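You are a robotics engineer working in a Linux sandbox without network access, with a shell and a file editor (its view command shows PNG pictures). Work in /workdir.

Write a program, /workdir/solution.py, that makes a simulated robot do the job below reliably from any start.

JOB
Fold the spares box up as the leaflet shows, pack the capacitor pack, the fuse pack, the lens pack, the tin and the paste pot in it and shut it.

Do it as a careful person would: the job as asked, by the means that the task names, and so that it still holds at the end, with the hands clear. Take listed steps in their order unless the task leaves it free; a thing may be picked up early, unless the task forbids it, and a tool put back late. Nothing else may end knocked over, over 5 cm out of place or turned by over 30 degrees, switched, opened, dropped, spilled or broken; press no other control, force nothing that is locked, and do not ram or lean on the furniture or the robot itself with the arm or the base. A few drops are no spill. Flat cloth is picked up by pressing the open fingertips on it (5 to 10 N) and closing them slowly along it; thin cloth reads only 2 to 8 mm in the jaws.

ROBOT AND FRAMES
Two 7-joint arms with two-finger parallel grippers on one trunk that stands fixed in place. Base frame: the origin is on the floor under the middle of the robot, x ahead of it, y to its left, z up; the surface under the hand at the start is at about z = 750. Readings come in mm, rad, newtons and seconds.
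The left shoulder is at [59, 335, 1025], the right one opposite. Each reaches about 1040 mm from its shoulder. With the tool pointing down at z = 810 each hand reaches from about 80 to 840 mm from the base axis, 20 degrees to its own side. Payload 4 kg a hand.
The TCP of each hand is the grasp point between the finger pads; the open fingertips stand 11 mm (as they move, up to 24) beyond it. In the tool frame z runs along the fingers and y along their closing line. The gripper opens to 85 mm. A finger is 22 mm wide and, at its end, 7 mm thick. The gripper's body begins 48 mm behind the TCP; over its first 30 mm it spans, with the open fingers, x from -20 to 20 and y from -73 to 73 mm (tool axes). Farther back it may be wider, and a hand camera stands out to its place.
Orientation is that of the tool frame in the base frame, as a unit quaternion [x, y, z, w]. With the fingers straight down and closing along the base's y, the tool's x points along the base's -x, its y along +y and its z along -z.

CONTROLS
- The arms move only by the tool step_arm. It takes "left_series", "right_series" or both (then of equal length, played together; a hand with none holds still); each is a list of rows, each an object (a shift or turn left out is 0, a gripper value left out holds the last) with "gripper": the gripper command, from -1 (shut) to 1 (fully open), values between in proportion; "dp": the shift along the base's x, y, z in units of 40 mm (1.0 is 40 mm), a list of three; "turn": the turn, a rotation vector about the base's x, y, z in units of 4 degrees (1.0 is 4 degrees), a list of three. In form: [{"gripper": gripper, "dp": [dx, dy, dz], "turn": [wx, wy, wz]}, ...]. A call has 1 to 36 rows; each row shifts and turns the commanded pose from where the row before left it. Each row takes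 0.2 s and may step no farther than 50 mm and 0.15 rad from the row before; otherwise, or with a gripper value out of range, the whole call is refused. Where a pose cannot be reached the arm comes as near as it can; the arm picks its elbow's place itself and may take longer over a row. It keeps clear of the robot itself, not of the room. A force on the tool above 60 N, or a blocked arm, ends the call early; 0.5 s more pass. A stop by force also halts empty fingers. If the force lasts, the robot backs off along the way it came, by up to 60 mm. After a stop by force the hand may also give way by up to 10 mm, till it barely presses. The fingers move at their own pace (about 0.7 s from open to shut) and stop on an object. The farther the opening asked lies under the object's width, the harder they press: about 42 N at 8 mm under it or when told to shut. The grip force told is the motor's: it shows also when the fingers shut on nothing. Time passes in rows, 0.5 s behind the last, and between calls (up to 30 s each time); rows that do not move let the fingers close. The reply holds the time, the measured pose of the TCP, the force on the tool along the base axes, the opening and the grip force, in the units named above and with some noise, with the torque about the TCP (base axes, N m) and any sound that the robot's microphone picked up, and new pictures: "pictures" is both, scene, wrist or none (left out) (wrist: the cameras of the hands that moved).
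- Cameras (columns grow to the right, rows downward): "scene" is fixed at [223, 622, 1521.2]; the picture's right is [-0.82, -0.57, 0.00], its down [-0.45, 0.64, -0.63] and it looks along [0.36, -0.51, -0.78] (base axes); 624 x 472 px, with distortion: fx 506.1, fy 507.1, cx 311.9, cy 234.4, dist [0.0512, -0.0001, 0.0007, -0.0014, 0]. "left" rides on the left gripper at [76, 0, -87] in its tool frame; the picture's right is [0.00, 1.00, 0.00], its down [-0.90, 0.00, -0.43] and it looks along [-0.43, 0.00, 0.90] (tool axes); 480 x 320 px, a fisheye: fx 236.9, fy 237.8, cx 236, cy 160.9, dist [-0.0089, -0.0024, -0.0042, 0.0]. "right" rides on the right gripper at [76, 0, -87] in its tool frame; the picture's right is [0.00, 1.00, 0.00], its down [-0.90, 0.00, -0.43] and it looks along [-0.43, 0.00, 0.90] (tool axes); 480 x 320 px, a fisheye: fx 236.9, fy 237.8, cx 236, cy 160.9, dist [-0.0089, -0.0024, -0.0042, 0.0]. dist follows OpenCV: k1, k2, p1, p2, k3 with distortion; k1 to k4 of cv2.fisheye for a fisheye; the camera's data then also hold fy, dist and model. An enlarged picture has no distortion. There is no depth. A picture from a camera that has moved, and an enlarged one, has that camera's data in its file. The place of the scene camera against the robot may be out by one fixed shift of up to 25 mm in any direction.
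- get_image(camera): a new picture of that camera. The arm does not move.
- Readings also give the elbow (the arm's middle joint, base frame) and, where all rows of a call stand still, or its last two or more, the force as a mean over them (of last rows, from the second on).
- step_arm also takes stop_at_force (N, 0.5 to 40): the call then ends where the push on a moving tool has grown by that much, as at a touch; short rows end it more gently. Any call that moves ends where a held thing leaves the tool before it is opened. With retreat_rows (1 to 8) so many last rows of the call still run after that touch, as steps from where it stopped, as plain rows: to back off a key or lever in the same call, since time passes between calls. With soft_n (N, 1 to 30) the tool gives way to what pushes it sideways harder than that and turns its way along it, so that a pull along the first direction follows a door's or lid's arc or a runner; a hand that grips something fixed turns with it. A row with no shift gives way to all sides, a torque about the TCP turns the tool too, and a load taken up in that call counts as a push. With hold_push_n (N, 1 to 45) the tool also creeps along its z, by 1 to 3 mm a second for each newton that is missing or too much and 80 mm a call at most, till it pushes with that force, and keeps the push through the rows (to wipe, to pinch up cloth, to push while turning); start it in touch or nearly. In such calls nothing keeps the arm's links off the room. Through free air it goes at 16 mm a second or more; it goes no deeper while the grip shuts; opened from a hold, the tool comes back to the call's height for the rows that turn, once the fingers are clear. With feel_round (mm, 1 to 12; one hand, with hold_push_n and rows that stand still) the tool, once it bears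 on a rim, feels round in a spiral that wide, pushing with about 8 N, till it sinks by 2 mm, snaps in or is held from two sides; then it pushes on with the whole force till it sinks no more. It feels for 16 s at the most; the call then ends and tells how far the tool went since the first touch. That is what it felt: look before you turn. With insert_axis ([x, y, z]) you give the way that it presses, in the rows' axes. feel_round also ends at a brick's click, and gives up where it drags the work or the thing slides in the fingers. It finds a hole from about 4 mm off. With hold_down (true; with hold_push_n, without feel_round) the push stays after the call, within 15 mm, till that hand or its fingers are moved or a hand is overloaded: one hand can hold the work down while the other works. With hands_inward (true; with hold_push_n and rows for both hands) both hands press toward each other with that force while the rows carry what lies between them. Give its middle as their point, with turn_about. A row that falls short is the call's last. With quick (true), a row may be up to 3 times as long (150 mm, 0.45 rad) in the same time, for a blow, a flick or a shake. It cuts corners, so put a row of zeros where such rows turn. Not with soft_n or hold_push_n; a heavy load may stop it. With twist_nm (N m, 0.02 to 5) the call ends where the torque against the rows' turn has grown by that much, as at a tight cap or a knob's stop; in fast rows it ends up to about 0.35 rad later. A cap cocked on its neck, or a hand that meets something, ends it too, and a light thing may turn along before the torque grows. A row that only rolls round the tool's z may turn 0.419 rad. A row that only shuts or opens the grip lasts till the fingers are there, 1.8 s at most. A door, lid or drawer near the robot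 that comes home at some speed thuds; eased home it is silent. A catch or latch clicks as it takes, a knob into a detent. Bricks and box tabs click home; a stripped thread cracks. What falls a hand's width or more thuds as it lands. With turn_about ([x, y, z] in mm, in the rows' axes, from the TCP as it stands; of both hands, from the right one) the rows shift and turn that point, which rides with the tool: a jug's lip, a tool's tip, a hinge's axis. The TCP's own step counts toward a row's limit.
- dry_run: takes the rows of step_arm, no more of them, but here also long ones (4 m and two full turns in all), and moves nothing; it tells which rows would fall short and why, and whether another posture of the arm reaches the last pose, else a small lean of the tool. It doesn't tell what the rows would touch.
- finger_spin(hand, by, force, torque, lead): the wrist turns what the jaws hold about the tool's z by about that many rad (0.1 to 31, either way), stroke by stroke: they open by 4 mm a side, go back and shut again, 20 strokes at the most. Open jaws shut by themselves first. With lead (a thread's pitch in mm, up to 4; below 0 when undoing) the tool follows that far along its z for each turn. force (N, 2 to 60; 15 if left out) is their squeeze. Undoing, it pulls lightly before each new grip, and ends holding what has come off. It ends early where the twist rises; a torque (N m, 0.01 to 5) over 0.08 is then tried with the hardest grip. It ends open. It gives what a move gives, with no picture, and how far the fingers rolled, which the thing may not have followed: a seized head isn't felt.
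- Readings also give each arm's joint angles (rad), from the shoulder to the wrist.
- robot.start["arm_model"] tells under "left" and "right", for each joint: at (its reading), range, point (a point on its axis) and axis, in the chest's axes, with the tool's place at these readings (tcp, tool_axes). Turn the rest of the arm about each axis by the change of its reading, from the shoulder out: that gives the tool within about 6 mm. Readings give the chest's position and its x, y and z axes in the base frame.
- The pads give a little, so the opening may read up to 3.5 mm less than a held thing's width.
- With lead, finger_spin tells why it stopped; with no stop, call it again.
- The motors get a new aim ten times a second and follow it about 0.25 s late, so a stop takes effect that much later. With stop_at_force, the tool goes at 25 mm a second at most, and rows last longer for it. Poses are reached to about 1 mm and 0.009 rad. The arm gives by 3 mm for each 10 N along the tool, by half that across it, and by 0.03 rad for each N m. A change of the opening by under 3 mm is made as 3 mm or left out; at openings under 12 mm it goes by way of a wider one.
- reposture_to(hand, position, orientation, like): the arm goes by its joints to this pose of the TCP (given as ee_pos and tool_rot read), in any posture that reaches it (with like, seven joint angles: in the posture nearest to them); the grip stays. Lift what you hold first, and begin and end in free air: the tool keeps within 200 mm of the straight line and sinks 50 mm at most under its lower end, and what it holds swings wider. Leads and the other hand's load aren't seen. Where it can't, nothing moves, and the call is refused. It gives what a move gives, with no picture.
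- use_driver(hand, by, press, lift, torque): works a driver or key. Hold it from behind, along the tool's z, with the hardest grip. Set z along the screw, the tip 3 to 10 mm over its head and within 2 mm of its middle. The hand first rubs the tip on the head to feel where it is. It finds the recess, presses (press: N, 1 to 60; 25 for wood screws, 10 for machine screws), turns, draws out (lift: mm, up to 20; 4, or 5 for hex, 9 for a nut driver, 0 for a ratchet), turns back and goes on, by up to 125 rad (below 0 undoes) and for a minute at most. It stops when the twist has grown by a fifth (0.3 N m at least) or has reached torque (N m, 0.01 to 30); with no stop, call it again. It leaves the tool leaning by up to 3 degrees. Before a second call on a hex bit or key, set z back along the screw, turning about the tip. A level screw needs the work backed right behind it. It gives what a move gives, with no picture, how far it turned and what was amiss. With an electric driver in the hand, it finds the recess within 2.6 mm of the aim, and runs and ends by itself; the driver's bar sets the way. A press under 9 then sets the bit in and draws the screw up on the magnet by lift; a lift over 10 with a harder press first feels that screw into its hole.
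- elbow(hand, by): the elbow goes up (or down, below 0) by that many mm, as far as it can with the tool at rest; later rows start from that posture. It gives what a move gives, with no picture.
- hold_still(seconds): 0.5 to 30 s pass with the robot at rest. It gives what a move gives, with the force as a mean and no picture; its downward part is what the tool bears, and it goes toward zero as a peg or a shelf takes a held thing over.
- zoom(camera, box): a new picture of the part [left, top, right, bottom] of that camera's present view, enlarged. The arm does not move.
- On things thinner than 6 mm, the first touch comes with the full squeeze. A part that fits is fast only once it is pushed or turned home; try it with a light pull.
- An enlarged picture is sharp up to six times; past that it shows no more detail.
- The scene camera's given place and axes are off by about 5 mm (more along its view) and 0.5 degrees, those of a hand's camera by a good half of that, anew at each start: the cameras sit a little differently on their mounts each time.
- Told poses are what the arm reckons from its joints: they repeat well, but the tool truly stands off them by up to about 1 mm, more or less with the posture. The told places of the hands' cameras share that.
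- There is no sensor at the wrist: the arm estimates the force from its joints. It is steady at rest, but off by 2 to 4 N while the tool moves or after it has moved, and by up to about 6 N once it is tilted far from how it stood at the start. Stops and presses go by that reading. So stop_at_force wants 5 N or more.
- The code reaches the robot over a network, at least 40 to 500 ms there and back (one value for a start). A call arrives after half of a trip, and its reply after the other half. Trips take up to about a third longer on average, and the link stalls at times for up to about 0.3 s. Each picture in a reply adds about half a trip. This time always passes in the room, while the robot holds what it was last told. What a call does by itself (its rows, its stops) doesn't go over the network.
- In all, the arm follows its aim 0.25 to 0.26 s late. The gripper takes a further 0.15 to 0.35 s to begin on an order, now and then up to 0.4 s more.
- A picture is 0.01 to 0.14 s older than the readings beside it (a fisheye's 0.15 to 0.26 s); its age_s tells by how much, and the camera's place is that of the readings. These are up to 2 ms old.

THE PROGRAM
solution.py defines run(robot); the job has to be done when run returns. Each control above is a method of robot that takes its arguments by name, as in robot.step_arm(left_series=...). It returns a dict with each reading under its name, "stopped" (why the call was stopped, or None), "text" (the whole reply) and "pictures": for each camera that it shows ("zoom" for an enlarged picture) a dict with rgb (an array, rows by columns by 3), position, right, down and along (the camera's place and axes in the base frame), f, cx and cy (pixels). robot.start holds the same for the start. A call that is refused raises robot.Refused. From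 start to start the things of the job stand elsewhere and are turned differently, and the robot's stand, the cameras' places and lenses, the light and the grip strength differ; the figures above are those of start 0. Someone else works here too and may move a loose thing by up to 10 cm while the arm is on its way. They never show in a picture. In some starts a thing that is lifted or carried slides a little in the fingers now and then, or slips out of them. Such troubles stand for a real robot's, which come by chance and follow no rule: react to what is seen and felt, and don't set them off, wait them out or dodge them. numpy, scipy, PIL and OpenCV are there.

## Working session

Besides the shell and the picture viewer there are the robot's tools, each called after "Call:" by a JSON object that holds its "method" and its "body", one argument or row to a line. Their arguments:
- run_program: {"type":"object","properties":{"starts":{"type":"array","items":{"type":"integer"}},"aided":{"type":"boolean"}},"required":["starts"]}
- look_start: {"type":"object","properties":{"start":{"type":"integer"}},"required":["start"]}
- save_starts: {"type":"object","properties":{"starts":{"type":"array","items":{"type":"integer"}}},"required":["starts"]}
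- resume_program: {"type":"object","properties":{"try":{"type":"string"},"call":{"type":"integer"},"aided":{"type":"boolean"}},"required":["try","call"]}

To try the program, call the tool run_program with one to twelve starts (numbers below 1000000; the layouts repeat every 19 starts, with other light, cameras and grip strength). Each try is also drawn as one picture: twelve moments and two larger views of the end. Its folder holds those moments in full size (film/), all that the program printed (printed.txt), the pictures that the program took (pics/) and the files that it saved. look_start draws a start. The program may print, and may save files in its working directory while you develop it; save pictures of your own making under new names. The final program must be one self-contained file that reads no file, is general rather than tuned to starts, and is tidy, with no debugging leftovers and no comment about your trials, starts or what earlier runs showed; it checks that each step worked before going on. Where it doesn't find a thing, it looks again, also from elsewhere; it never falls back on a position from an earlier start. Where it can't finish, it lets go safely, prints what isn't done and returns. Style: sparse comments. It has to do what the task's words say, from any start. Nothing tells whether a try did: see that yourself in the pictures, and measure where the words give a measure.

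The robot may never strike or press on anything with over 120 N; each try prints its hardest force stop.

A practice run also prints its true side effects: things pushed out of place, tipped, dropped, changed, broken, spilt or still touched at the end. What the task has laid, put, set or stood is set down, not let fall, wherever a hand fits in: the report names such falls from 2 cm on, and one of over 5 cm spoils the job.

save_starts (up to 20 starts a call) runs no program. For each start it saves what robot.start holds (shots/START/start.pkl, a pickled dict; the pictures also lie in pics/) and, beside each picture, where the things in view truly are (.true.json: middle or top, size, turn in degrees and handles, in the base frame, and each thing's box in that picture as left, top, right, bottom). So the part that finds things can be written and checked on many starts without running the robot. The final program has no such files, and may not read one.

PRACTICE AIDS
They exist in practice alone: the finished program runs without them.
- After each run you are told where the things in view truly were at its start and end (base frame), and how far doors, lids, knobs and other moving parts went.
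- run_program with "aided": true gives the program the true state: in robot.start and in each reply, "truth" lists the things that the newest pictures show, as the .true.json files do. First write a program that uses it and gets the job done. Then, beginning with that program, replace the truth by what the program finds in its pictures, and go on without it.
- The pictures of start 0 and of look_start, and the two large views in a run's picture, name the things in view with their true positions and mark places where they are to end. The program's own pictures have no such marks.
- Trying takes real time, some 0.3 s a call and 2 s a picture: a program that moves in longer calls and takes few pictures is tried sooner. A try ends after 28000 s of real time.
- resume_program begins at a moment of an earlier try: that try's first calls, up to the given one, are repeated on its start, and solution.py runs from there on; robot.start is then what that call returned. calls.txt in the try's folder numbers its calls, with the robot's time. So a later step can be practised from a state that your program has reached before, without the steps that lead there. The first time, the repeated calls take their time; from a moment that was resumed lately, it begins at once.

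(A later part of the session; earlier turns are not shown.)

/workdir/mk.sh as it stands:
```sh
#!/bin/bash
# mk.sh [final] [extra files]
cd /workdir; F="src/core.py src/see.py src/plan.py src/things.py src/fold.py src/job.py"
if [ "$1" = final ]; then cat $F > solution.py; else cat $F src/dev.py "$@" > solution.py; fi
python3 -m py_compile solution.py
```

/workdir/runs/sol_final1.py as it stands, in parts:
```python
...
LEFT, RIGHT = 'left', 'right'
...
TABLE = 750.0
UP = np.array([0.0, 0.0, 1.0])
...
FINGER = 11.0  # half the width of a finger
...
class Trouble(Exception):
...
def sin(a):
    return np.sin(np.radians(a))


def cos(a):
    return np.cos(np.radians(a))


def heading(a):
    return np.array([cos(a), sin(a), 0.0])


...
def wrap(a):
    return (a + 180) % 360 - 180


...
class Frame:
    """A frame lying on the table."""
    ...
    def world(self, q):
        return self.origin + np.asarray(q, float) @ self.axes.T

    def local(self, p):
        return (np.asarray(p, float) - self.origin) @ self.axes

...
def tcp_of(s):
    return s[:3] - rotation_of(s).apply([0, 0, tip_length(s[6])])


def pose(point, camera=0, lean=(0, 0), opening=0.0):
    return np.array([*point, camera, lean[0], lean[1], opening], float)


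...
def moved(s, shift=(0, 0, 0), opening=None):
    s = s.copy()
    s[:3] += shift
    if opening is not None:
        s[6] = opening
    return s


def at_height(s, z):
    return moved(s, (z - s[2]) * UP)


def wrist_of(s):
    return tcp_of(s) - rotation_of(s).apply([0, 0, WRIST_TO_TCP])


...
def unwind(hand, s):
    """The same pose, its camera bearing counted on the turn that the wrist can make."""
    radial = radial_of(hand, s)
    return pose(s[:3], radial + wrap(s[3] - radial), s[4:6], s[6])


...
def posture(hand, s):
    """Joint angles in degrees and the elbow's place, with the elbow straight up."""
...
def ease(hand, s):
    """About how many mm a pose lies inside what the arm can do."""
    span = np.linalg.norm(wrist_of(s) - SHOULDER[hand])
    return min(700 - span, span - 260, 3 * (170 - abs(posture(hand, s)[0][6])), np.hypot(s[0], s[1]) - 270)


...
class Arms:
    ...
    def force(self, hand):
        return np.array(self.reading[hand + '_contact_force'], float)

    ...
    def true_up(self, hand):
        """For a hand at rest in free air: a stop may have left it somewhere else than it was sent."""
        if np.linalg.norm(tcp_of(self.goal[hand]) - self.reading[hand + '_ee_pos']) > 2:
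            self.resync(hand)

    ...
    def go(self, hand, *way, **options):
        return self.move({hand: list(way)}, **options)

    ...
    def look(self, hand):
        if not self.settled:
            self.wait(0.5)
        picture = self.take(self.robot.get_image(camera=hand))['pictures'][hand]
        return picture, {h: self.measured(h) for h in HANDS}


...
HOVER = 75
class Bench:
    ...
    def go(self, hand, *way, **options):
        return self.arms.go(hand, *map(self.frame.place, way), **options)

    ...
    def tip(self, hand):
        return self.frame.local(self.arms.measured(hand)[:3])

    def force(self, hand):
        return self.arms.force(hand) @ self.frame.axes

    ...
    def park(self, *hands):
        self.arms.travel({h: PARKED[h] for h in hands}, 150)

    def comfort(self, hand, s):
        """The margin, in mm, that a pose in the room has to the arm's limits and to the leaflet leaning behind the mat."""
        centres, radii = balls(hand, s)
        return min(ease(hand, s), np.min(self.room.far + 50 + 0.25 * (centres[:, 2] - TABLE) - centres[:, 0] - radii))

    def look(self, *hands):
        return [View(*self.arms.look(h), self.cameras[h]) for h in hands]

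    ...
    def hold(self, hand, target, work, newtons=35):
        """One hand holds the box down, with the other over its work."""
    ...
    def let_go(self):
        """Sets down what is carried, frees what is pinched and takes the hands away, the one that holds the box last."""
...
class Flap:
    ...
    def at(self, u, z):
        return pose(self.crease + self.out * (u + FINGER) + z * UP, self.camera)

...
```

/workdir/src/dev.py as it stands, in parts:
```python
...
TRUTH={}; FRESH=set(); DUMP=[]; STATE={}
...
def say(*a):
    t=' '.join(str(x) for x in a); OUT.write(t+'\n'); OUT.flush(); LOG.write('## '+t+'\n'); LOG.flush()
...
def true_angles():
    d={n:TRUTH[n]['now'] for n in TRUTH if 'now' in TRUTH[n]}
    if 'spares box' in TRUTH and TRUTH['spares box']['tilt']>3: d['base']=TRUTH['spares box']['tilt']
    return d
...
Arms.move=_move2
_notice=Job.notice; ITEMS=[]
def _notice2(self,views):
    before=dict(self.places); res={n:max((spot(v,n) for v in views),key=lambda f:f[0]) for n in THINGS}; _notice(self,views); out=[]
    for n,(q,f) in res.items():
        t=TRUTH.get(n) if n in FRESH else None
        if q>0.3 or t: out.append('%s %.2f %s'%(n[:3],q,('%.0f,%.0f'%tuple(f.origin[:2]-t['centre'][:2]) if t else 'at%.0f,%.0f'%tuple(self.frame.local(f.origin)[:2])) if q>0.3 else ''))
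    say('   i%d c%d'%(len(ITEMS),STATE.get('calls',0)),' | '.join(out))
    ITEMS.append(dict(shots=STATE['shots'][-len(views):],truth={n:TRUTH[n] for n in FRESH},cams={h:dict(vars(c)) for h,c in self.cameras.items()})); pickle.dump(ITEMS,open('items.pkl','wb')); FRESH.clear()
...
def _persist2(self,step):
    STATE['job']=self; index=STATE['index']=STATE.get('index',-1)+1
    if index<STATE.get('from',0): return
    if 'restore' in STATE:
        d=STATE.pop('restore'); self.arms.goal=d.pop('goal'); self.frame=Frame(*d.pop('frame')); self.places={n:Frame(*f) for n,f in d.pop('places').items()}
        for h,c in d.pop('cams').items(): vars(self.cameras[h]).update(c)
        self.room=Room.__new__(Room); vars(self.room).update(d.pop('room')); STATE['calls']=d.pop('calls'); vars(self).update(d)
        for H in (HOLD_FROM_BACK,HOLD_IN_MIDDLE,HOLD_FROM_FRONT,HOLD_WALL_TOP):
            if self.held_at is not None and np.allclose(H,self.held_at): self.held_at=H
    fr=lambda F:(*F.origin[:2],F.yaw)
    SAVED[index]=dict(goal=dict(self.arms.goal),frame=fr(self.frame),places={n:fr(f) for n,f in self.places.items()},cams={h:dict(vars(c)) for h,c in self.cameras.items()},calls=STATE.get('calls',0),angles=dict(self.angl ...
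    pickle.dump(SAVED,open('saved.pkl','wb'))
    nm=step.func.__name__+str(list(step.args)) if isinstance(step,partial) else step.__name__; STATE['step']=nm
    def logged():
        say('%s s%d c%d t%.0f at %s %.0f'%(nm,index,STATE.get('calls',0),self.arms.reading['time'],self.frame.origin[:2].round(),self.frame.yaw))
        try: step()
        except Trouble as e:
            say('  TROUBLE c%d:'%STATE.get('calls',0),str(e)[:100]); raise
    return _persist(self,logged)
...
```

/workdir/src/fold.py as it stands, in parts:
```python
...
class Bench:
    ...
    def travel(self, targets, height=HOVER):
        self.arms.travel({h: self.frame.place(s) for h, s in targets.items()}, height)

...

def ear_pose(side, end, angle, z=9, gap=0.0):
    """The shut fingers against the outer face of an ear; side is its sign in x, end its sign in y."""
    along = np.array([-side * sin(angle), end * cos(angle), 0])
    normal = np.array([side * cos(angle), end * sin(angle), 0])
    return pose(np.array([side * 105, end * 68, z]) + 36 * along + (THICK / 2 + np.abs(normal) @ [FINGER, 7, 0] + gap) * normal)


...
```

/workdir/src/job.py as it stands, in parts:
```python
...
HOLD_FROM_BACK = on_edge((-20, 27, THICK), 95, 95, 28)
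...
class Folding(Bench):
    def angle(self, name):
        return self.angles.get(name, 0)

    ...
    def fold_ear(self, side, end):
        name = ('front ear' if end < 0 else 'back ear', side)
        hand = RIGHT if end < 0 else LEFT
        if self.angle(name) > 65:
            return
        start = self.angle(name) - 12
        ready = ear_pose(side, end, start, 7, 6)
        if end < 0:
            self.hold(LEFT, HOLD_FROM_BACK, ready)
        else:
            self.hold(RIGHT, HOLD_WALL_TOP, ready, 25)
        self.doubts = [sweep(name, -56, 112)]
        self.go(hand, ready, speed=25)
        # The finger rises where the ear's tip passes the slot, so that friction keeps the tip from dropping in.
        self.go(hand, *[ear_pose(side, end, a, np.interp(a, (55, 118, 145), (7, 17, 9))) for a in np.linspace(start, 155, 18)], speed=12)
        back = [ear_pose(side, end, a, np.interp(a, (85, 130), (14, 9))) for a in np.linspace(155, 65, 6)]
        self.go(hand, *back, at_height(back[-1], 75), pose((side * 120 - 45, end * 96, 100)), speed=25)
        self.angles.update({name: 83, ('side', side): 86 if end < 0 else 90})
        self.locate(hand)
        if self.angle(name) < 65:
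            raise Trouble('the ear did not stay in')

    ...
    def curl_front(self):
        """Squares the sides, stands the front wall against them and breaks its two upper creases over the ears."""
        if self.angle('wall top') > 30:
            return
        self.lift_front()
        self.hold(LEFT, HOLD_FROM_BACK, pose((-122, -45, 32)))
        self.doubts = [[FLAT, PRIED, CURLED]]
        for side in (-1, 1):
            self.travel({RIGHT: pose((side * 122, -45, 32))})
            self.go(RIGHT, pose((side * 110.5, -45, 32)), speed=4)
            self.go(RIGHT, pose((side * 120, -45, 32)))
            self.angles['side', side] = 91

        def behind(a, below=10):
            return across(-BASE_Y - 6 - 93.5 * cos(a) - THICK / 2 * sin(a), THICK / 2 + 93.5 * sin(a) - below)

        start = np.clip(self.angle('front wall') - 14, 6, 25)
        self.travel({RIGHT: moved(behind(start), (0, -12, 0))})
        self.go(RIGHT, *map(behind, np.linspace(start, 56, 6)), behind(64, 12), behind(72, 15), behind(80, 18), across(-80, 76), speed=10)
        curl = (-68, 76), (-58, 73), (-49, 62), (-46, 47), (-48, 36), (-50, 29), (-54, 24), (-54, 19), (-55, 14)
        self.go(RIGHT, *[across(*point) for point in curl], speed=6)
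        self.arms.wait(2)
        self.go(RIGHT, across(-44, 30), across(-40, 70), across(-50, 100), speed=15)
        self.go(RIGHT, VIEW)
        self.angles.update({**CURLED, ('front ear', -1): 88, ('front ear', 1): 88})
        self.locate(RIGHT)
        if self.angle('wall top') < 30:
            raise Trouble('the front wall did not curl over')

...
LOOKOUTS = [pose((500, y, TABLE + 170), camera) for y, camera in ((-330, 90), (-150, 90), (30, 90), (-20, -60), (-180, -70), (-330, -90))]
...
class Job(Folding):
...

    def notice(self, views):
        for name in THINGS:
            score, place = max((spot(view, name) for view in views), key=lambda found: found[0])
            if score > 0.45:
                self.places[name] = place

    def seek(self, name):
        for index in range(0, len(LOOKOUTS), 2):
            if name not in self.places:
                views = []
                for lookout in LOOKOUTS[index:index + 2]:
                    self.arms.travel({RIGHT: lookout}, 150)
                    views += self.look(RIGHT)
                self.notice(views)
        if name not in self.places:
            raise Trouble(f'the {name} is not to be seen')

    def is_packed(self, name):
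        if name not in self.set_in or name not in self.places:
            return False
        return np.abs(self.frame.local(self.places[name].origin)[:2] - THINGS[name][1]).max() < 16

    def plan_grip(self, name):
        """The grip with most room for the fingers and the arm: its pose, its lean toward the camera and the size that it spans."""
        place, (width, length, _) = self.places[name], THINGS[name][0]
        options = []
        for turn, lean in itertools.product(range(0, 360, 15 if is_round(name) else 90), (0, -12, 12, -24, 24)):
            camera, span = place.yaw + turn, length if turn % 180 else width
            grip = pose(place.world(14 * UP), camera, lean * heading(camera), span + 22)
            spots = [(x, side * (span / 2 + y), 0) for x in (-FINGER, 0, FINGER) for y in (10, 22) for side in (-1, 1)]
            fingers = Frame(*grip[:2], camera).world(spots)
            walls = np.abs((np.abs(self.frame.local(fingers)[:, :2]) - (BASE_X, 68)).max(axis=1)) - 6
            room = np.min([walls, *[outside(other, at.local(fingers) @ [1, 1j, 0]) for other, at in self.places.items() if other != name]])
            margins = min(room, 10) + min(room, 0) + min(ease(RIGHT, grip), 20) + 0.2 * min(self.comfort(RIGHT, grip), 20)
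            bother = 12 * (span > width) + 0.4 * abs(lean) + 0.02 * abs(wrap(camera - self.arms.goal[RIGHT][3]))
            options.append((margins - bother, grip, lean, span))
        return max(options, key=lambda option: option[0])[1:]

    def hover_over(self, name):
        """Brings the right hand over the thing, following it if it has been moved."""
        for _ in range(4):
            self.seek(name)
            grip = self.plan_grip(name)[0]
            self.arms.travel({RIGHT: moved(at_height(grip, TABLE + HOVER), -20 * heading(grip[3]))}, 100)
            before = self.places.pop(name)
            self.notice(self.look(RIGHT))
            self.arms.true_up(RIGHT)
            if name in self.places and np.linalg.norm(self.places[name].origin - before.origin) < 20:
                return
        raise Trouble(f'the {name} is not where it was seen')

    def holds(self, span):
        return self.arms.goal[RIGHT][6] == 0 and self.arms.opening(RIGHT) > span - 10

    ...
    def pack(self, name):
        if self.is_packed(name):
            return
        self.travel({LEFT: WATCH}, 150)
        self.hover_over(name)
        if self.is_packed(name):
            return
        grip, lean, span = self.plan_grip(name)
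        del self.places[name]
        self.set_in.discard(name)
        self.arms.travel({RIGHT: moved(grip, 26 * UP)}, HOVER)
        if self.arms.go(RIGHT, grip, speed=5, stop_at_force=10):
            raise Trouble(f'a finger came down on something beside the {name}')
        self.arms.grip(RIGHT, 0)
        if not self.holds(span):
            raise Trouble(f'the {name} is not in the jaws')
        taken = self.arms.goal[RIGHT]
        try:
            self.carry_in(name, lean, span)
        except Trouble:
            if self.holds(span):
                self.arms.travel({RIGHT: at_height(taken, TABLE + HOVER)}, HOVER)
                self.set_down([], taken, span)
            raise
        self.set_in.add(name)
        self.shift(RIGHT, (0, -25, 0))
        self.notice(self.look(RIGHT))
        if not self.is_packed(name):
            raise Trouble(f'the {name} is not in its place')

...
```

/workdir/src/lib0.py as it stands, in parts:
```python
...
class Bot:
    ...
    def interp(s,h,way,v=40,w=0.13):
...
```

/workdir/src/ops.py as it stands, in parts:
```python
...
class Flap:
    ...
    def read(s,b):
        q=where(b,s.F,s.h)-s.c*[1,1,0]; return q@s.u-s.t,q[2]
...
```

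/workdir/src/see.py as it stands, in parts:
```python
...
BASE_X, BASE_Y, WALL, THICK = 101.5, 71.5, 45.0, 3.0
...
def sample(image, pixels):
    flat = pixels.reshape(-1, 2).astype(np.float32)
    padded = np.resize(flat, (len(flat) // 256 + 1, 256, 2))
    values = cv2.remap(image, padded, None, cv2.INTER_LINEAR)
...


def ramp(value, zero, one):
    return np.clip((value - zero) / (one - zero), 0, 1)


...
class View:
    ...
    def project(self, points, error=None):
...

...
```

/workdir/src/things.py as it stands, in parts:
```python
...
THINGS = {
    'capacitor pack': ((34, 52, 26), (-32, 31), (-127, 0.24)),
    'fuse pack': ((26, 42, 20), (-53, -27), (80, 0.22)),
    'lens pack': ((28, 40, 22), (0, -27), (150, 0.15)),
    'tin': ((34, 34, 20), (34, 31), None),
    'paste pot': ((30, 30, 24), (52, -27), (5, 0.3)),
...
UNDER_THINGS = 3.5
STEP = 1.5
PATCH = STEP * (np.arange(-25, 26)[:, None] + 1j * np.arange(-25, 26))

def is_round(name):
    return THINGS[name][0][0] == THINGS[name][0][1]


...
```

```bash
cd /workdir; cat runs/059_start511/out.txt | cut -c1-200
```

```text
_fold_ear[-1, -1] s5 c93 t180 at [475.  92.] -20
   #0 c96 r q0.96 mv [-0.7 -0.1] 0.2 err [-0.2 -1.4] -0.1 s- 95/90 fe- -42/-39 be- -40/-39 s+ 86/86 fe+ 83/81 be+ -38/-39 (0.2s)
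a 57 tip [-82.4 -99.3  10.1] F [-0.6 -0.7 -1.5] side 92.3 ear 54.0
a 69 tip [-76.2 -92.9  15.2] F [-1.9 -0.6 -0.6] side 92.1 ear 68.8
a 81 tip [-71.  -83.6  20.2] F [-0.8 -0.3 -0.7] side 91.5 ear 85.6
a 94 tip [-68.9 -75.5  25.2] F [-0.8 -1.4 -0.9] side 90.7 ear 102.4
a 118 tip [-67.5 -62.7  24.9] F [-0.3 -0.6 -0.7] side 89.9 ear 124.3
a 155 tip [-77.5 -42.    9. ] F [-0.1  0.7 -0.2] side 88.2 ear 158.7
```

```bash
cd /workdir; cat > exp/e1.py <<'EOF'
class Done(Exception): pass
def ear_pose(side, end, angle, z=9, gap=0.0, radius=36):
    along = np.array([-side * sin(angle), end * cos(angle), 0])
    normal = np.array([side * cos(angle), end * sin(angle), 0])
    return pose(np.array([side * 105, end * 68, z]) + radius * along + (THICK / 2 + np.abs(normal) @ [FINGER, 7, 0] + gap) * normal)
def _fold_ear(self, side, end):
    name = ('front ear', side); hand = RIGHT
    start = self.angle(name) - 12
    ready = ear_pose(side, end, start, 7, 6)
    self.hold(LEFT, HOLD_FROM_BACK, ready)
    self.go(hand, ready, speed=25)
    def show(tag):
        self.look(RIGHT); self.look(LEFT); ta=true_angles()
        say(tag,'tip',self.tip(hand),'F',self.force(hand),'side %.1f ear %.1f'%(ta[('side',side)],ta[name]))
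    A=np.linspace(start,155,18)
    for part in PARTS(A):
        self.go(hand, *[ear_pose(side, end, a, np.interp(a, *RISE), 0, np.interp(a, *RAD)) for a in part], speed=12)
        show('a %.0f'%part[-1])
    raise Done
Folding.fold_ear=_fold_ear
_run=run
def run(robot):
    with suppress(Done): _run(robot)
RISE=((55, 105, 145), (7, 22, 9))
RAD=((0, 50, 100, 140), (36, 45, 23, 36))
PARTS=lambda A:(A[:10],A[10:11],A[11:12],A[12:13],A[13:15],A[15:])
EOF
./mk.sh exp/resume.py exp/e1.py
```

```text
(no output)
```

Call:
{"method": "resume_program", "body": {
  "try": "057_start511",
  "call": 93,
  "aided": true
}}

```text
start 511: the program ran to its end; ended at 202 s after 28 calls; force stops 0; side effects: spares is still touched; spares left front ear is still touched; picture: runs/060_start511/film.png
truly, at the start (base frame, mm): spares box middle [582.0, 21.0, 752.0], turned -68.0 degrees; capacitor pack middle [538.0, -246.0, 767.0], turned 87.0 degrees; spares box inside top [583.0, 22.0, 753.0], turned -68.0 degrees; fuse pack middle [708.0, -276.0, 764.0], turned 94.0 degrees; lens pack middle [623.0, -215.0, 765.0], turned 85.0 degrees; tin middle [623.0, -282.0, 764.0], turned 96.0 degrees; paste pot middle [708.0, -207.0, 766.0], turned 96.0 degrees; black parts tray middle [623.0, -246.0, 755.0], turned 90.0 degrees; spares box left front ear middle [445.0, 99.0, 752.0], turned to -0.0 degrees (shut 90.0, open 0.0); spares box inner wall middle [447.0, -34.0, 752.0], turned to 0.0 degrees (shut 90.0, open 0.0); spares box wall top middle [470.0, -24.0, 752.0], turned to 0.0 degrees (shut 90.0, open 0.0); spares box front wall middle [494.0, -14.0, 752.0], turned to -0.0 degrees (shut 90.0, open 0.0); spares box right front ear middle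 [539.0, -130.0, 752.0], turned to 0.0 degrees (shut 90.0, open 0.0); spares box left side middle [535.0, 136.0, 752.0], turned to -0.0 degrees (shut 90.0, open 0.0); spares box right side middle [628.0, -94.0, 752.0], turned to 0.0 degrees (shut 90.0, open 0.0); spares box left back ear middle [622.0, 171.0, 752.0], turned to 0.0 degrees (shut 90.0, open 0.0)
truly, at the end (base frame, mm): spares box middle [475.0, 93.0, 752.0], turned -20.0 degrees; capacitor pack middle [538.0, -246.0, 767.0], turned 87.0 degrees; spares box inside top [476.0, 95.0, 753.0], turned -20.0 degrees; fuse pack middle [708.0, -276.0, 764.0], turned 94.0 degrees; lens pack middle [623.0, -215.0, 765.0], turned 85.0 degrees; tin middle [623.0, -282.0, 764.0], turned 96.0 degrees; paste pot middle [708.0, -207.0, 766.0], turned 96.0 degrees; spares box left front ear middle [373.0, 86.0, 775.0], turned to 157.1 degrees (shut 90.0, open 0.0); spares box left side middle [377.0, 129.0, 774.0], turned to 82.0 degrees (shut 90.0, open 0.0); spares box back wall middle [508.0, 182.0, 752.0], turned to 0.2 degrees (shut 90.0, open 0.0); spares box front wall middle [443.0, 5.0, 752.0], turned to -0.0 degrees (shut 90.0, open 0.0); spares box wall top middle [434.0, -20.0, 752.0], turned to 0.1 degrees (shut 90.0, open 0.0); spares box left back ear middle [392.0, 217.0, 771.0], turned to -39.3 degrees (shut 90.0, open 0.0); spares box right side middle [572.0, 58.0, 774.0], turned to 86.2 degrees (shut 90.0, open 0.0); spares box inner wall middle [425.0, -43.0, 752.0], turned to -0.0 degrees (shut 90.0, open 0.0); spares box right front ear middle [521.0, -1.0, 776.0], turned to 80.9 degrees (shut 90.0, open 0.0)
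truly, parts that move: spares box left front ear turns from 90 (shut) to 0 (open) degrees: -0 at the start, -39.2 to 157.1 on the way, 157.1 at the end; spares box inner wall turns from 90 (shut) to 0 (open) degrees: 0 at the start, 0 to 0 on the way, -0 at the end; spares box wall top turns from 90 (shut) to 0 (open) degrees: 0 at the start, 0 to 0.1 on the way, 0.1 at the end; spares box front wall turns from 90 (shut) to 0 (open) degrees: -0 at the start, -0 to -0 on the way, -0 at the end; spares box right front ear turns from 90 (shut) to 0 (open) degrees: 0 at the start, 0 to 80.9 on the way, 80.9 at the end; spares box left side turns from 90 (shut) to 0 (open) degrees: -0 at the start, -0 to 92.4 on the way, 82 at the end; spares box right side turns from 90 (shut) to 0 (open) degrees: 0 at the start, 0 to 86.2 on the way, 86.2 at the end; spares box left back ear turns from 90 (shut) to 0 (open) degrees: 0 at the start, -39.3 to 0 on the way, -39.3 at the end
```

```bash
cd /workdir; cat runs/060_start511/out.txt | cut -c1-200
```

```text
_fold_ear[-1, -1] s5 c93 t180 at [475.  92.] -20
   #0 c96 r q0.96 mv [-0.7 -0.1] 0.2 err [-0.2 -1.4] -0.1 s- 95/90 fe- -42/-39 be- -40/-39 s+ 86/86 fe+ 83/81 be+ -38/-39 (0.1s)
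a 57 tip [ -77.8 -102.8    7.5] F [-1.9 -0.5 -1.3] side 92.4 ear 54.2
a 69 tip [-75.7 -92.9  11.6] F [-0.9  0.2 -1.9] side 90.1 ear 71.0
a 81 tip [-76.7 -82.9  15.6] F [-0.3 -0.1 -0.8] side 86.7 ear 86.9
a 94 tip [-78.3 -75.7  18.2] F [-0.  -0.9 -0.8] side 82.7 ear 105.0
a 118 tip [-73.6 -65.8  17.5] F [-0.9 -0.7 -0.3] side 82.0 ear 122.0
a 155 tip [-76.9 -41.7   9.2] F [ 0.5  0.3 -0.7] side 82.0 ear 157.1
```

```bash
cd /workdir; cp -r src runs/src_final1; python3 - <<'EOF'
import re
p='src/fold.py'; s=open(p).read()
s=s.replace('''def ear_pose(side, end, angle, z=9, gap=0.0):
    """The shut fingers against the outer face of an ear; side is its sign in x, end its sign in y."""''','''def ear_pose(side, end, angle, z, radius=36, gap=0.0):
    """The shut fingers against the outer face of an ear; side is its sign in x, end its sign in y."""''')
s=s.replace("np.array([side * 105, end * 68, z]) + 36 * along","np.array([side * 105, end * 68, z]) + radius * along")
open(p,'w').write(s)
p='src/job.py'; s=open(p).read()
s=s.replace("ready = ear_pose(side, end, start, 7, 6)","ready = ear_pose(side, end, start, 7, gap=6)")
old=s[s.index("        # The finger rises where the ear's tip passes"):s.index("        back = [ear_pose(side, end, a, np.interp(a, (85, 130)")]
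new='''        # Sliding up and toward the crease, the finger tips the side outward, which lifts the ear's tip over the slot.
        self.go(hand, *[ear_pose(side, end, a, np.interp(a, (55, 105, 145), (7, 18, 9)), np.interp(a, (0, 50, 94, 135), (36, 43, 30, 36)))
                        for a in np.linspace(start, 155, 18)], speed=12)
'''
s=s.replace(old,new)
s=s.replace("self.hold(LEFT, HOLD_FROM_BACK, pose((-122, -45, 32)))","self.hold(LEFT, HOLD_FROM_BACK, pose((-124, -45, 32)))")
s=s.replace("self.travel({RIGHT: pose((side * 122, -45, 32))})","self.travel({RIGHT: pose((side * 124, -45, 32))})")
open(p,'w').write(s)
EOF
git diff --no-index --stat runs/src_final1 src; cat tmp/iv.py; cat tmp/mock.py; ls runs/050*
```

```text
exec(open('/workdir/tmp/lv.py').read().split("if __name__")[0])
ims=[]
for a in sys.argv[1:]:
    run,start,i=map(int,a.split(':')); d,D=load(run,start,'items')
    for v in views_of(d,D[i])[:2]:
        im=cv2.resize(np.uint8(v.rgb[...,::-1].clip(0,255)),None,fx=1.6,fy=1.6,interpolation=cv2.INTER_CUBIC)
        for n in THINGS:
            q,f=spot(v,n); P=v.project(f.world((0,0,3.5+THINGS[n][0][2])))*1.6
            if q>0.25: cv2.putText(im,'%s %.2f'%(n[:3],q),(int(P[0]),int(P[1])),0,0.45,(0,255,0),1); cv2.circle(im,(int(P[0]),int(P[1])),2,(0,0,255),-1)
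        ims.append(im)
grid(ims)
import sys,os,json,glob,pickle
os.makedirs('/workdir/tmp/m',exist_ok=True); os.chdir('/workdir/tmp/m'); sys.path.insert(0,'/workdir')
import solution as S, numpy as np, cv2
from scipy.spatial.transform import Rotation as R
class Mock:
    def __init__(s,start):
        s.start=start; s.r={k:v for k,v in start.items() if k!='pictures'}; s.r['text']=''; s.r['stopped']=None
    def step_arm(s,**k):
        s.r=dict(s.r)
        for h in S.HANDS:
            rows=k.get(h+'_series',[])
            for row in rows:
                assert np.linalg.norm(row['dp'])*40<=50 and np.linalg.norm(row['turn'])*4<=8.59,row
                s.r[h+'_ee_pos']=np.array(s.r[h+'_ee_pos'])+40*np.array(row['dp'])
                s.r[h+'_tool_rot']=(R.from_rotvec(np.radians(4*np.array(row['turn'])))*R.from_quat(s.r[h+'_tool_rot'])).as_quat()
                s.r[h+'_grip_width']=max(getattr(s,'w',1.0) if h=='right' else 1.0,(row['gripper']+1)*42.5)
            if rows: n=len(rows)
        s.r['time']+=0.2*n+0.8; return s.r
    class Refused(Exception): pass
    def elbow(s,hand,by): return s.r
    def hold_still(s,seconds): s.r['time']+=seconds; return s.r
PACK,CARRY=S.Job.pack,S.Job.carry_in
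def setup(n):
    T={}
    for f in glob.glob(f'/workdir/shots/{n}/pics/*.true.json'):
        for t in json.load(open(f))['things']: T[t['name']]=t
    rooms=sorted(f for f in glob.glob('/workdir/runs/*/room.pkl') if int(f.split('start')[1].split('/')[0])%19==n)
    def find(self):
        self.arms.clicks=2; b=T['spares box']; self.frame=S.Frame(*b['centre'][:2],b['yaw'])
        self.arms.look=lambda h:({},{}); S.Camera.balance=S.Camera.find_heel=lambda *a:None; S.View=lambda *a:None; self.survey()
        d=pickle.load(open(rooms[-1],'rb')) if rooms else {}
        self.room=S.Room.__new__(S.Room)
        if d.get('gap') is not None: vars(self.room).update(d); return
        X,Y=np.meshgrid(S.MAP_X,S.MAP_Y,indexing='ij'); self.room.far=700
        self.room.gap=np.minimum(730-X,np.min([np.hypot(X-T[k]['centre'][0],Y-T[k]['centre'][1])-45 for k in S.THINGS],axis=0)); self.room.free=np.minimum(X-260,self.room.gap)
    packed=set()
    def notice(self,views):
        for k in S.THINGS: self.places[k]=S.Frame(*self.frame.world((*S.THINGS[k][1],0))[:2],self.frame.yaw+90) if k in packed else S.Frame(*T[k]['centre'][:2],T[k]['yaw'])
    S.Job.notice=notice
    def pack(self,name):
        self.arms.robot.w=S.THINGS[name][0][0]; PACK(self,name); self.arms.robot.w=1
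    def carry_in(self,name,lean,span):
        CARRY(self,name,lean,span); packed.add(name)
        if lean or span>S.THINGS[name][0][0]: S.say("  lean",lean,span)
    S.Job.pack=pack; S.Job.carry_in=carry_in; S.Arms.raise_elbow=S.Arms.unflip=lambda *a:None; S.STATE['index']=-1
    S.Job.find_box=find; find.__name__='find_box'
    S.Job.locate=lambda self,*a,**k:setattr(self,'doubts',[])
    def press(self,hand,target,n): self.go(hand,S.moved(target,10*S.UP),target); self.holder=hand; self.held_at=target
    S.Job.press=press
    return Mock(pickle.load(open(f'/workdir/shots/{n}/start.pkl','rb')))
if __name__=='__main__':
  for n in map(int,sys.argv[1:]):
    lines=[]; S.say=lambda *a:lines.append(' '.join(map(str,a))); S.STATE['cl']=int(os.environ.get('CL',3))
    m=setup(n); S.run(m); step=''
    print('==',n,'t%.0f'%m.r['time'],[l.split(' at ')[1] for l in lines if l.startswith('fold_ear')][:1])
    for l in lines:
        if not l.startswith(' '): step=l.split(' s')[0]
        elif 'find_box' not in step or 'EASE' not in l: print('  ',step,l)
calls.txt
film
film.png
items.pkl
log.txt
looks.pkl
out.txt
pics
printed.txt
room.pkl
saved.pkl
solution.pybash: git: command not found
```

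```bash
cd /workdir; python3 - <<'EOF'
p='src/things.py'; s=open(p).read()
head=s[:s.index("def is_round(name):")]
body='''class Place(Frame):
    """Where a thing lies, with x along it, and its width, length and height as it lies there."""

    def __init__(self, x, y, yaw, size):
        super().__init__(x, y, yaw)
        self.size = size


def is_round(size):
    return size[0] == size[1]


def outside(size, offsets):
    """How far points lie outside a thing; they are complex numbers in its own frame."""
    width, length, _ = size
    if is_round(size):
        return np.abs(offsets) - width / 2
    return np.maximum(np.abs(offsets.real) - length / 2, np.abs(offsets.imag) - width / 2)


def mean_over(image, weights):
    return fftconvolve(image, weights / np.abs(weights).sum(), 'same').real


def colour_scores(size, tint, hue, strength, plain):
    """By bearing, how well each place shows a coloured top: a plain one, or the frame that the label leaves of it."""
    colour = ramp(np.abs(wrap(np.angle(tint, deg=True) - hue)), 38, 22) * ramp(np.abs(tint), strength, strength + 0.25)
    scores = {}
    for yaw in range(0, 180, 12 if is_round(size) else 6):
        own = PATCH * np.exp(-1j * np.radians(yaw))
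        beyond = outside(size, own)
        label = np.maximum(np.abs(own.real) - 0.4 * size[1], np.abs(own.imag) - 0.27 * size[0])
        top, around = ramp(beyond, 0.5, -1), ramp(beyond, 1, 2.5) * ramp(beyond, 7, 5)
        parts = ((1, top), (-1, around)) if plain else ((1, top * ramp(label, 0.5, 2.5)), (-0.8, ramp(label, 0, -1)), (-0.4, around))
        scores[yaw] = fftconvolve(colour, sum(weight * part / part.sum() for weight, part in parts), 'same')
    return scores


def ring_scores(size, tint, light):
    """How well the edges round each place form a ring of the thing's size about something colourless."""
    level = np.log(light + 10)
    slope = np.gradient(level, axis=0) + 1j * np.gradient(level, axis=1)
    ring = np.exp(-(outside(size, PATCH) / 1.5) ** 2 - 2j * np.angle(PATCH))
    colourless = ramp(mean_over(np.abs(tint), np.abs(outside(size, PATCH) + 5) < 2), 0.3, 0.16)
    return {0: colourless * (1.5 * mean_over(slope ** 2 / (np.abs(slope) ** 2 + 0.025 ** 2), ring) - 0.45)}


def spot(view, name, tipped=False):
    """How well the thing is seen, from 0 to 1, and its place; tipped over, it shows a face with no label."""
    size, _, colour = THINGS[name]
    size = size[::-1] if tipped else size
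    span = np.arange(-300, 300, STEP)
    top = TABLE + UNDER_THINGS + size[2]
    grid = np.stack(np.meshgrid(view.position[0] + span, view.position[1] + span, top, indexing='ij'), axis=-1)[:, :, 0]
    pixels = view.project(grid)
    tint = sample(view.red, pixels) + 1j * sample(view.yellow, pixels)
    if colour:
        scores = colour_scores(size, tint, colour[0], 0.55 if tipped else colour[1], tipped)
    else:
        scores = ring_scores(size, tint, sample(view.light, pixels))
    seen = mean_over(sample(view.clear, pixels), outside(size, PATCH) < 2) > 0.85
    yaw = max(scores, key=lambda yaw: (scores[yaw] * seen).max())
    best = np.unravel_index((scores[yaw] * seen).argmax(), seen.shape)
    return scores[yaw][best] * seen[best], Place(*grid[best][:2], yaw, size)
'''
open(p,'w').write(head+body)

p='src/job.py'; s=open(p).read()
s=s.replace("place, (width, length, _) = self.places[name], THINGS[name][0]\n        options = []",
            "place, options = self.places[name], []\n        width, length, _ = place.size")
s=s.replace("15 if is_round(name) else 90","15 if is_round(place.size) else 90")
s=s.replace("outside(other, at.local(fingers)","outside(at.size, at.local(fingers)")
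old=s[s.index("    def hover_over(self, name):"):s.index("    def holds(self, span):")]
new='''    def still_there(self, name, slack):
        before = self.places.pop(name)
        self.notice(self.look(RIGHT))
        self.arms.true_up(RIGHT)
        return name in self.places and np.linalg.norm(self.places[name].origin - before.origin) < slack

    def reach_for(self, name):
        """Brings the open hand down to just over the thing, following it if it is moved; returns the grip, or None if it is packed."""
        for _ in range(5):
            self.seek(name)
            grip = self.plan_grip(name)[0]
            self.arms.travel({RIGHT: moved(at_height(grip, TABLE + HOVER), -20 * heading(grip[3]))}, 100)
            if self.still_there(name, 20):
                if self.is_packed(name):
                    return None
                plan = self.plan_grip(name)
                self.arms.travel({RIGHT: moved(plan[0], 30 * UP)}, HOVER)
                if self.still_there(name, 6):
                    return plan
        raise Trouble(f'the {name} is not where it was seen')

'''
s=s.replace(old,new)
old=s[s.index("        self.hover_over(name)\n"):s.index("        if self.arms.go(RIGHT, grip, speed=5, stop_at_force=10):")]
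new='''        plan = self.reach_for(name)
        if plan is None:
            return
        grip, lean, span = plan
        del self.places[name]
        self.set_in.discard(name)
'''
s=s.replace(old,new)
old=s[s.index("    def notice(self, views):"):s.index("    def seek(self, name):")]
new='''    def notice(self, views):
        for name, (_, _, colour) in THINGS.items():
            for tipped in (False, True) if colour else (False,):
                score, place = max((spot(view, name, tipped) for view in views), key=lambda found: found[0])
                if score > (0.6 if tipped else 0.45):
                    self.places[name] = place
                    break

'''
s=s.replace(old,new)
open(p,'w').write(s)

p='src/dev.py'; s=open(p).read()
s=s.replace("before=dict(self.places); res={n:max((spot(v,n) for v in views),key=lambda f:f[0]) for n in THINGS}; _notice(self,views); out=[]",
 "SPOTS.clear(); _notice(self,views); out=[]; res=dict(SPOTS)")
s=s.replace("for n,(q,f) in res.items():\n        t=TRUTH","for (n,tip),(q,f) in res.items():\n        if tip and q<0.4: continue\n        t=TRUTH")
s=s.replace("%(n[:3],q,('%.0f,%.0f'%tuple(f.origin","%(n[:3]+'~'*tip,q,('%.0f,%.0f'%tuple(f.origin")
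s=s.replace("_notice=Job.notice; ITEMS=[]","""_notice=Job.notice; ITEMS=[]; SPOTS={}; _spot=spot
def spot(v,n,tip=False):
    r=_spot(v,n,tip)
    if r[0]>SPOTS.get((n,tip),(-9,))[0]: SPOTS[n,tip]=r
    return r""")
s=s.replace("self.places={n:Frame(*f) for n,f in d.pop('places').items()}","self.places={n:Place(*f[:3],f[3] if len(f)>3 else THINGS[n][0]) for n,f in d.pop('places').items()}")
s=s.replace("places={n:fr(f) for n,f in self.places.items()}","places={n:(*fr(f),f.size) for n,f in self.places.items()}")
open(p,'w').write(s)
p='tmp/mock.py'; s=open(p).read()
s=s.replace("S.Frame(*self.frame.world((*S.THINGS[k][1],0))[:2],self.frame.yaw+90) if k in packed else S.Frame(*T[k]['centre'][:2],T[k]['yaw'])","S.Place(*self.frame.world((*S.THINGS[k][1],0))[:2],self.frame.yaw+90,S.THINGS[k][0]) if k in packed else S.Place(*T[k]['centre'][:2],T[k]['yaw'],S.THINGS[k][0])")
open(p,'w').write(s)
EOF
cat > exp/tip.py <<'EOF'
class Done(Exception): pass
def tip_over(self, name):
    """experiment: lay the thing on its side"""
    A=self.arms; self.seek(name); grip=self.plan_grip(name)[0]
    A.travel({RIGHT: moved(at_height(grip, TABLE + HOVER), -20 * heading(grip[3]))}, 100); self.notice(self.look(RIGHT))
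    p=self.places[name]; w,l,h=p.size; best=None
    for turn in (90,270) if not is_round(p.size) else range(0,360,30):
        cam=p.yaw+turn
        a=pose(p.world(12*UP),cam,18*heading(cam),l+14); b=pose(p.world((w/2+3)*UP+0),cam,-50*heading(cam),0)
        m=min(ease(RIGHT,unwind(RIGHT,a)),ease(RIGHT,unwind(RIGHT,b)),self.comfort(RIGHT,b),self.comfort(RIGHT,a),440+posture(RIGHT,b)[1][1],(430+wrist_of(b)[1]))
        if best is None or m>best[0]: best=(m,a,b)
    m,a,b=best; say('  tip',name,'margin %.0f'%m)
    if m<-5: return
    A.travel({RIGHT:moved(a,30*UP)},HOVER); A.go(RIGHT,a,speed=5,stop_at_force=10); A.grip(RIGHT,0)
    g=A.goal[RIGHT]; b[2]=TABLE+UNDER_THINGS+w/2-2
    b=moved(b,(b[:3]-tcp_of(b))*[1,1,0]*0.3)
    A.go(RIGHT,moved(g,35*UP),moved(b,35*UP),speed=15,spin=6); A.go(RIGHT,b,speed=5,stop_at_force=6); A.grip(RIGHT,l+16)
    A.go(RIGHT,moved(A.goal[RIGHT],70*UP),speed=20); A.go(RIGHT,pose(p.world(110*UP),b[3],opening=l+16))
    del self.places[name]
_steps=Job.steps
def _steps2(self):
    for i,s in enumerate(_steps(self)):
        yield s
        if i==0: yield 'x',partial(tipping,self)
def tipping(self):
    self.park(LEFT)
    for n in ('capacitor pack','fuse pack','lens pack'):
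        try: tip_over(self,n)
        except Trouble as e: say('  tip trouble',e); self.let_go()
    self.places.clear()
    if SHORT:
        for lookout in LOOKOUTS[:3]+LOOKOUTS[4:]:
            self.arms.travel({RIGHT: lookout}, 150); self.notice(self.look(RIGHT))
        for n in ('capacitor pack','fuse pack','lens pack'):
            t=TRUTH[n]; say('  true',n,t['centre'],t.get('yaw'),t.get('tilt'))
            for z,back in ((75,20),(44,0)):
                cam=90
                self.arms.travel({RIGHT:pose(np.array([*t['centre'][:2],TABLE+z])-back*heading(cam),cam,opening=48)},HOVER); self.notice(self.look(RIGHT))
        for n in ('tin','paste pot'):
            if n in self.places:
                self.reach_for(n)
        raise Done
Job.steps=_steps2
_run=run
def run(robot):
    with suppress(Done): _run(robot)
SHORT=True
EOF
./mk.sh && python3 tmp/mock.py 0 4 11 17 | cut -c1-150; ./mk.sh exp/tip.py
```

```text
== 0 t517 ['[475. 155.] -30']
   fold_tuck['flap']   EASE 2 right at 0 of 1 unpin_lid 1290
   pack['paste pot']   lean -12 30
== 4 t525 ['[465. 135.] -20']
== 11 t522 ['[445. 170.] -40']
== 17 t533 ['[475.  90.] -20']
```

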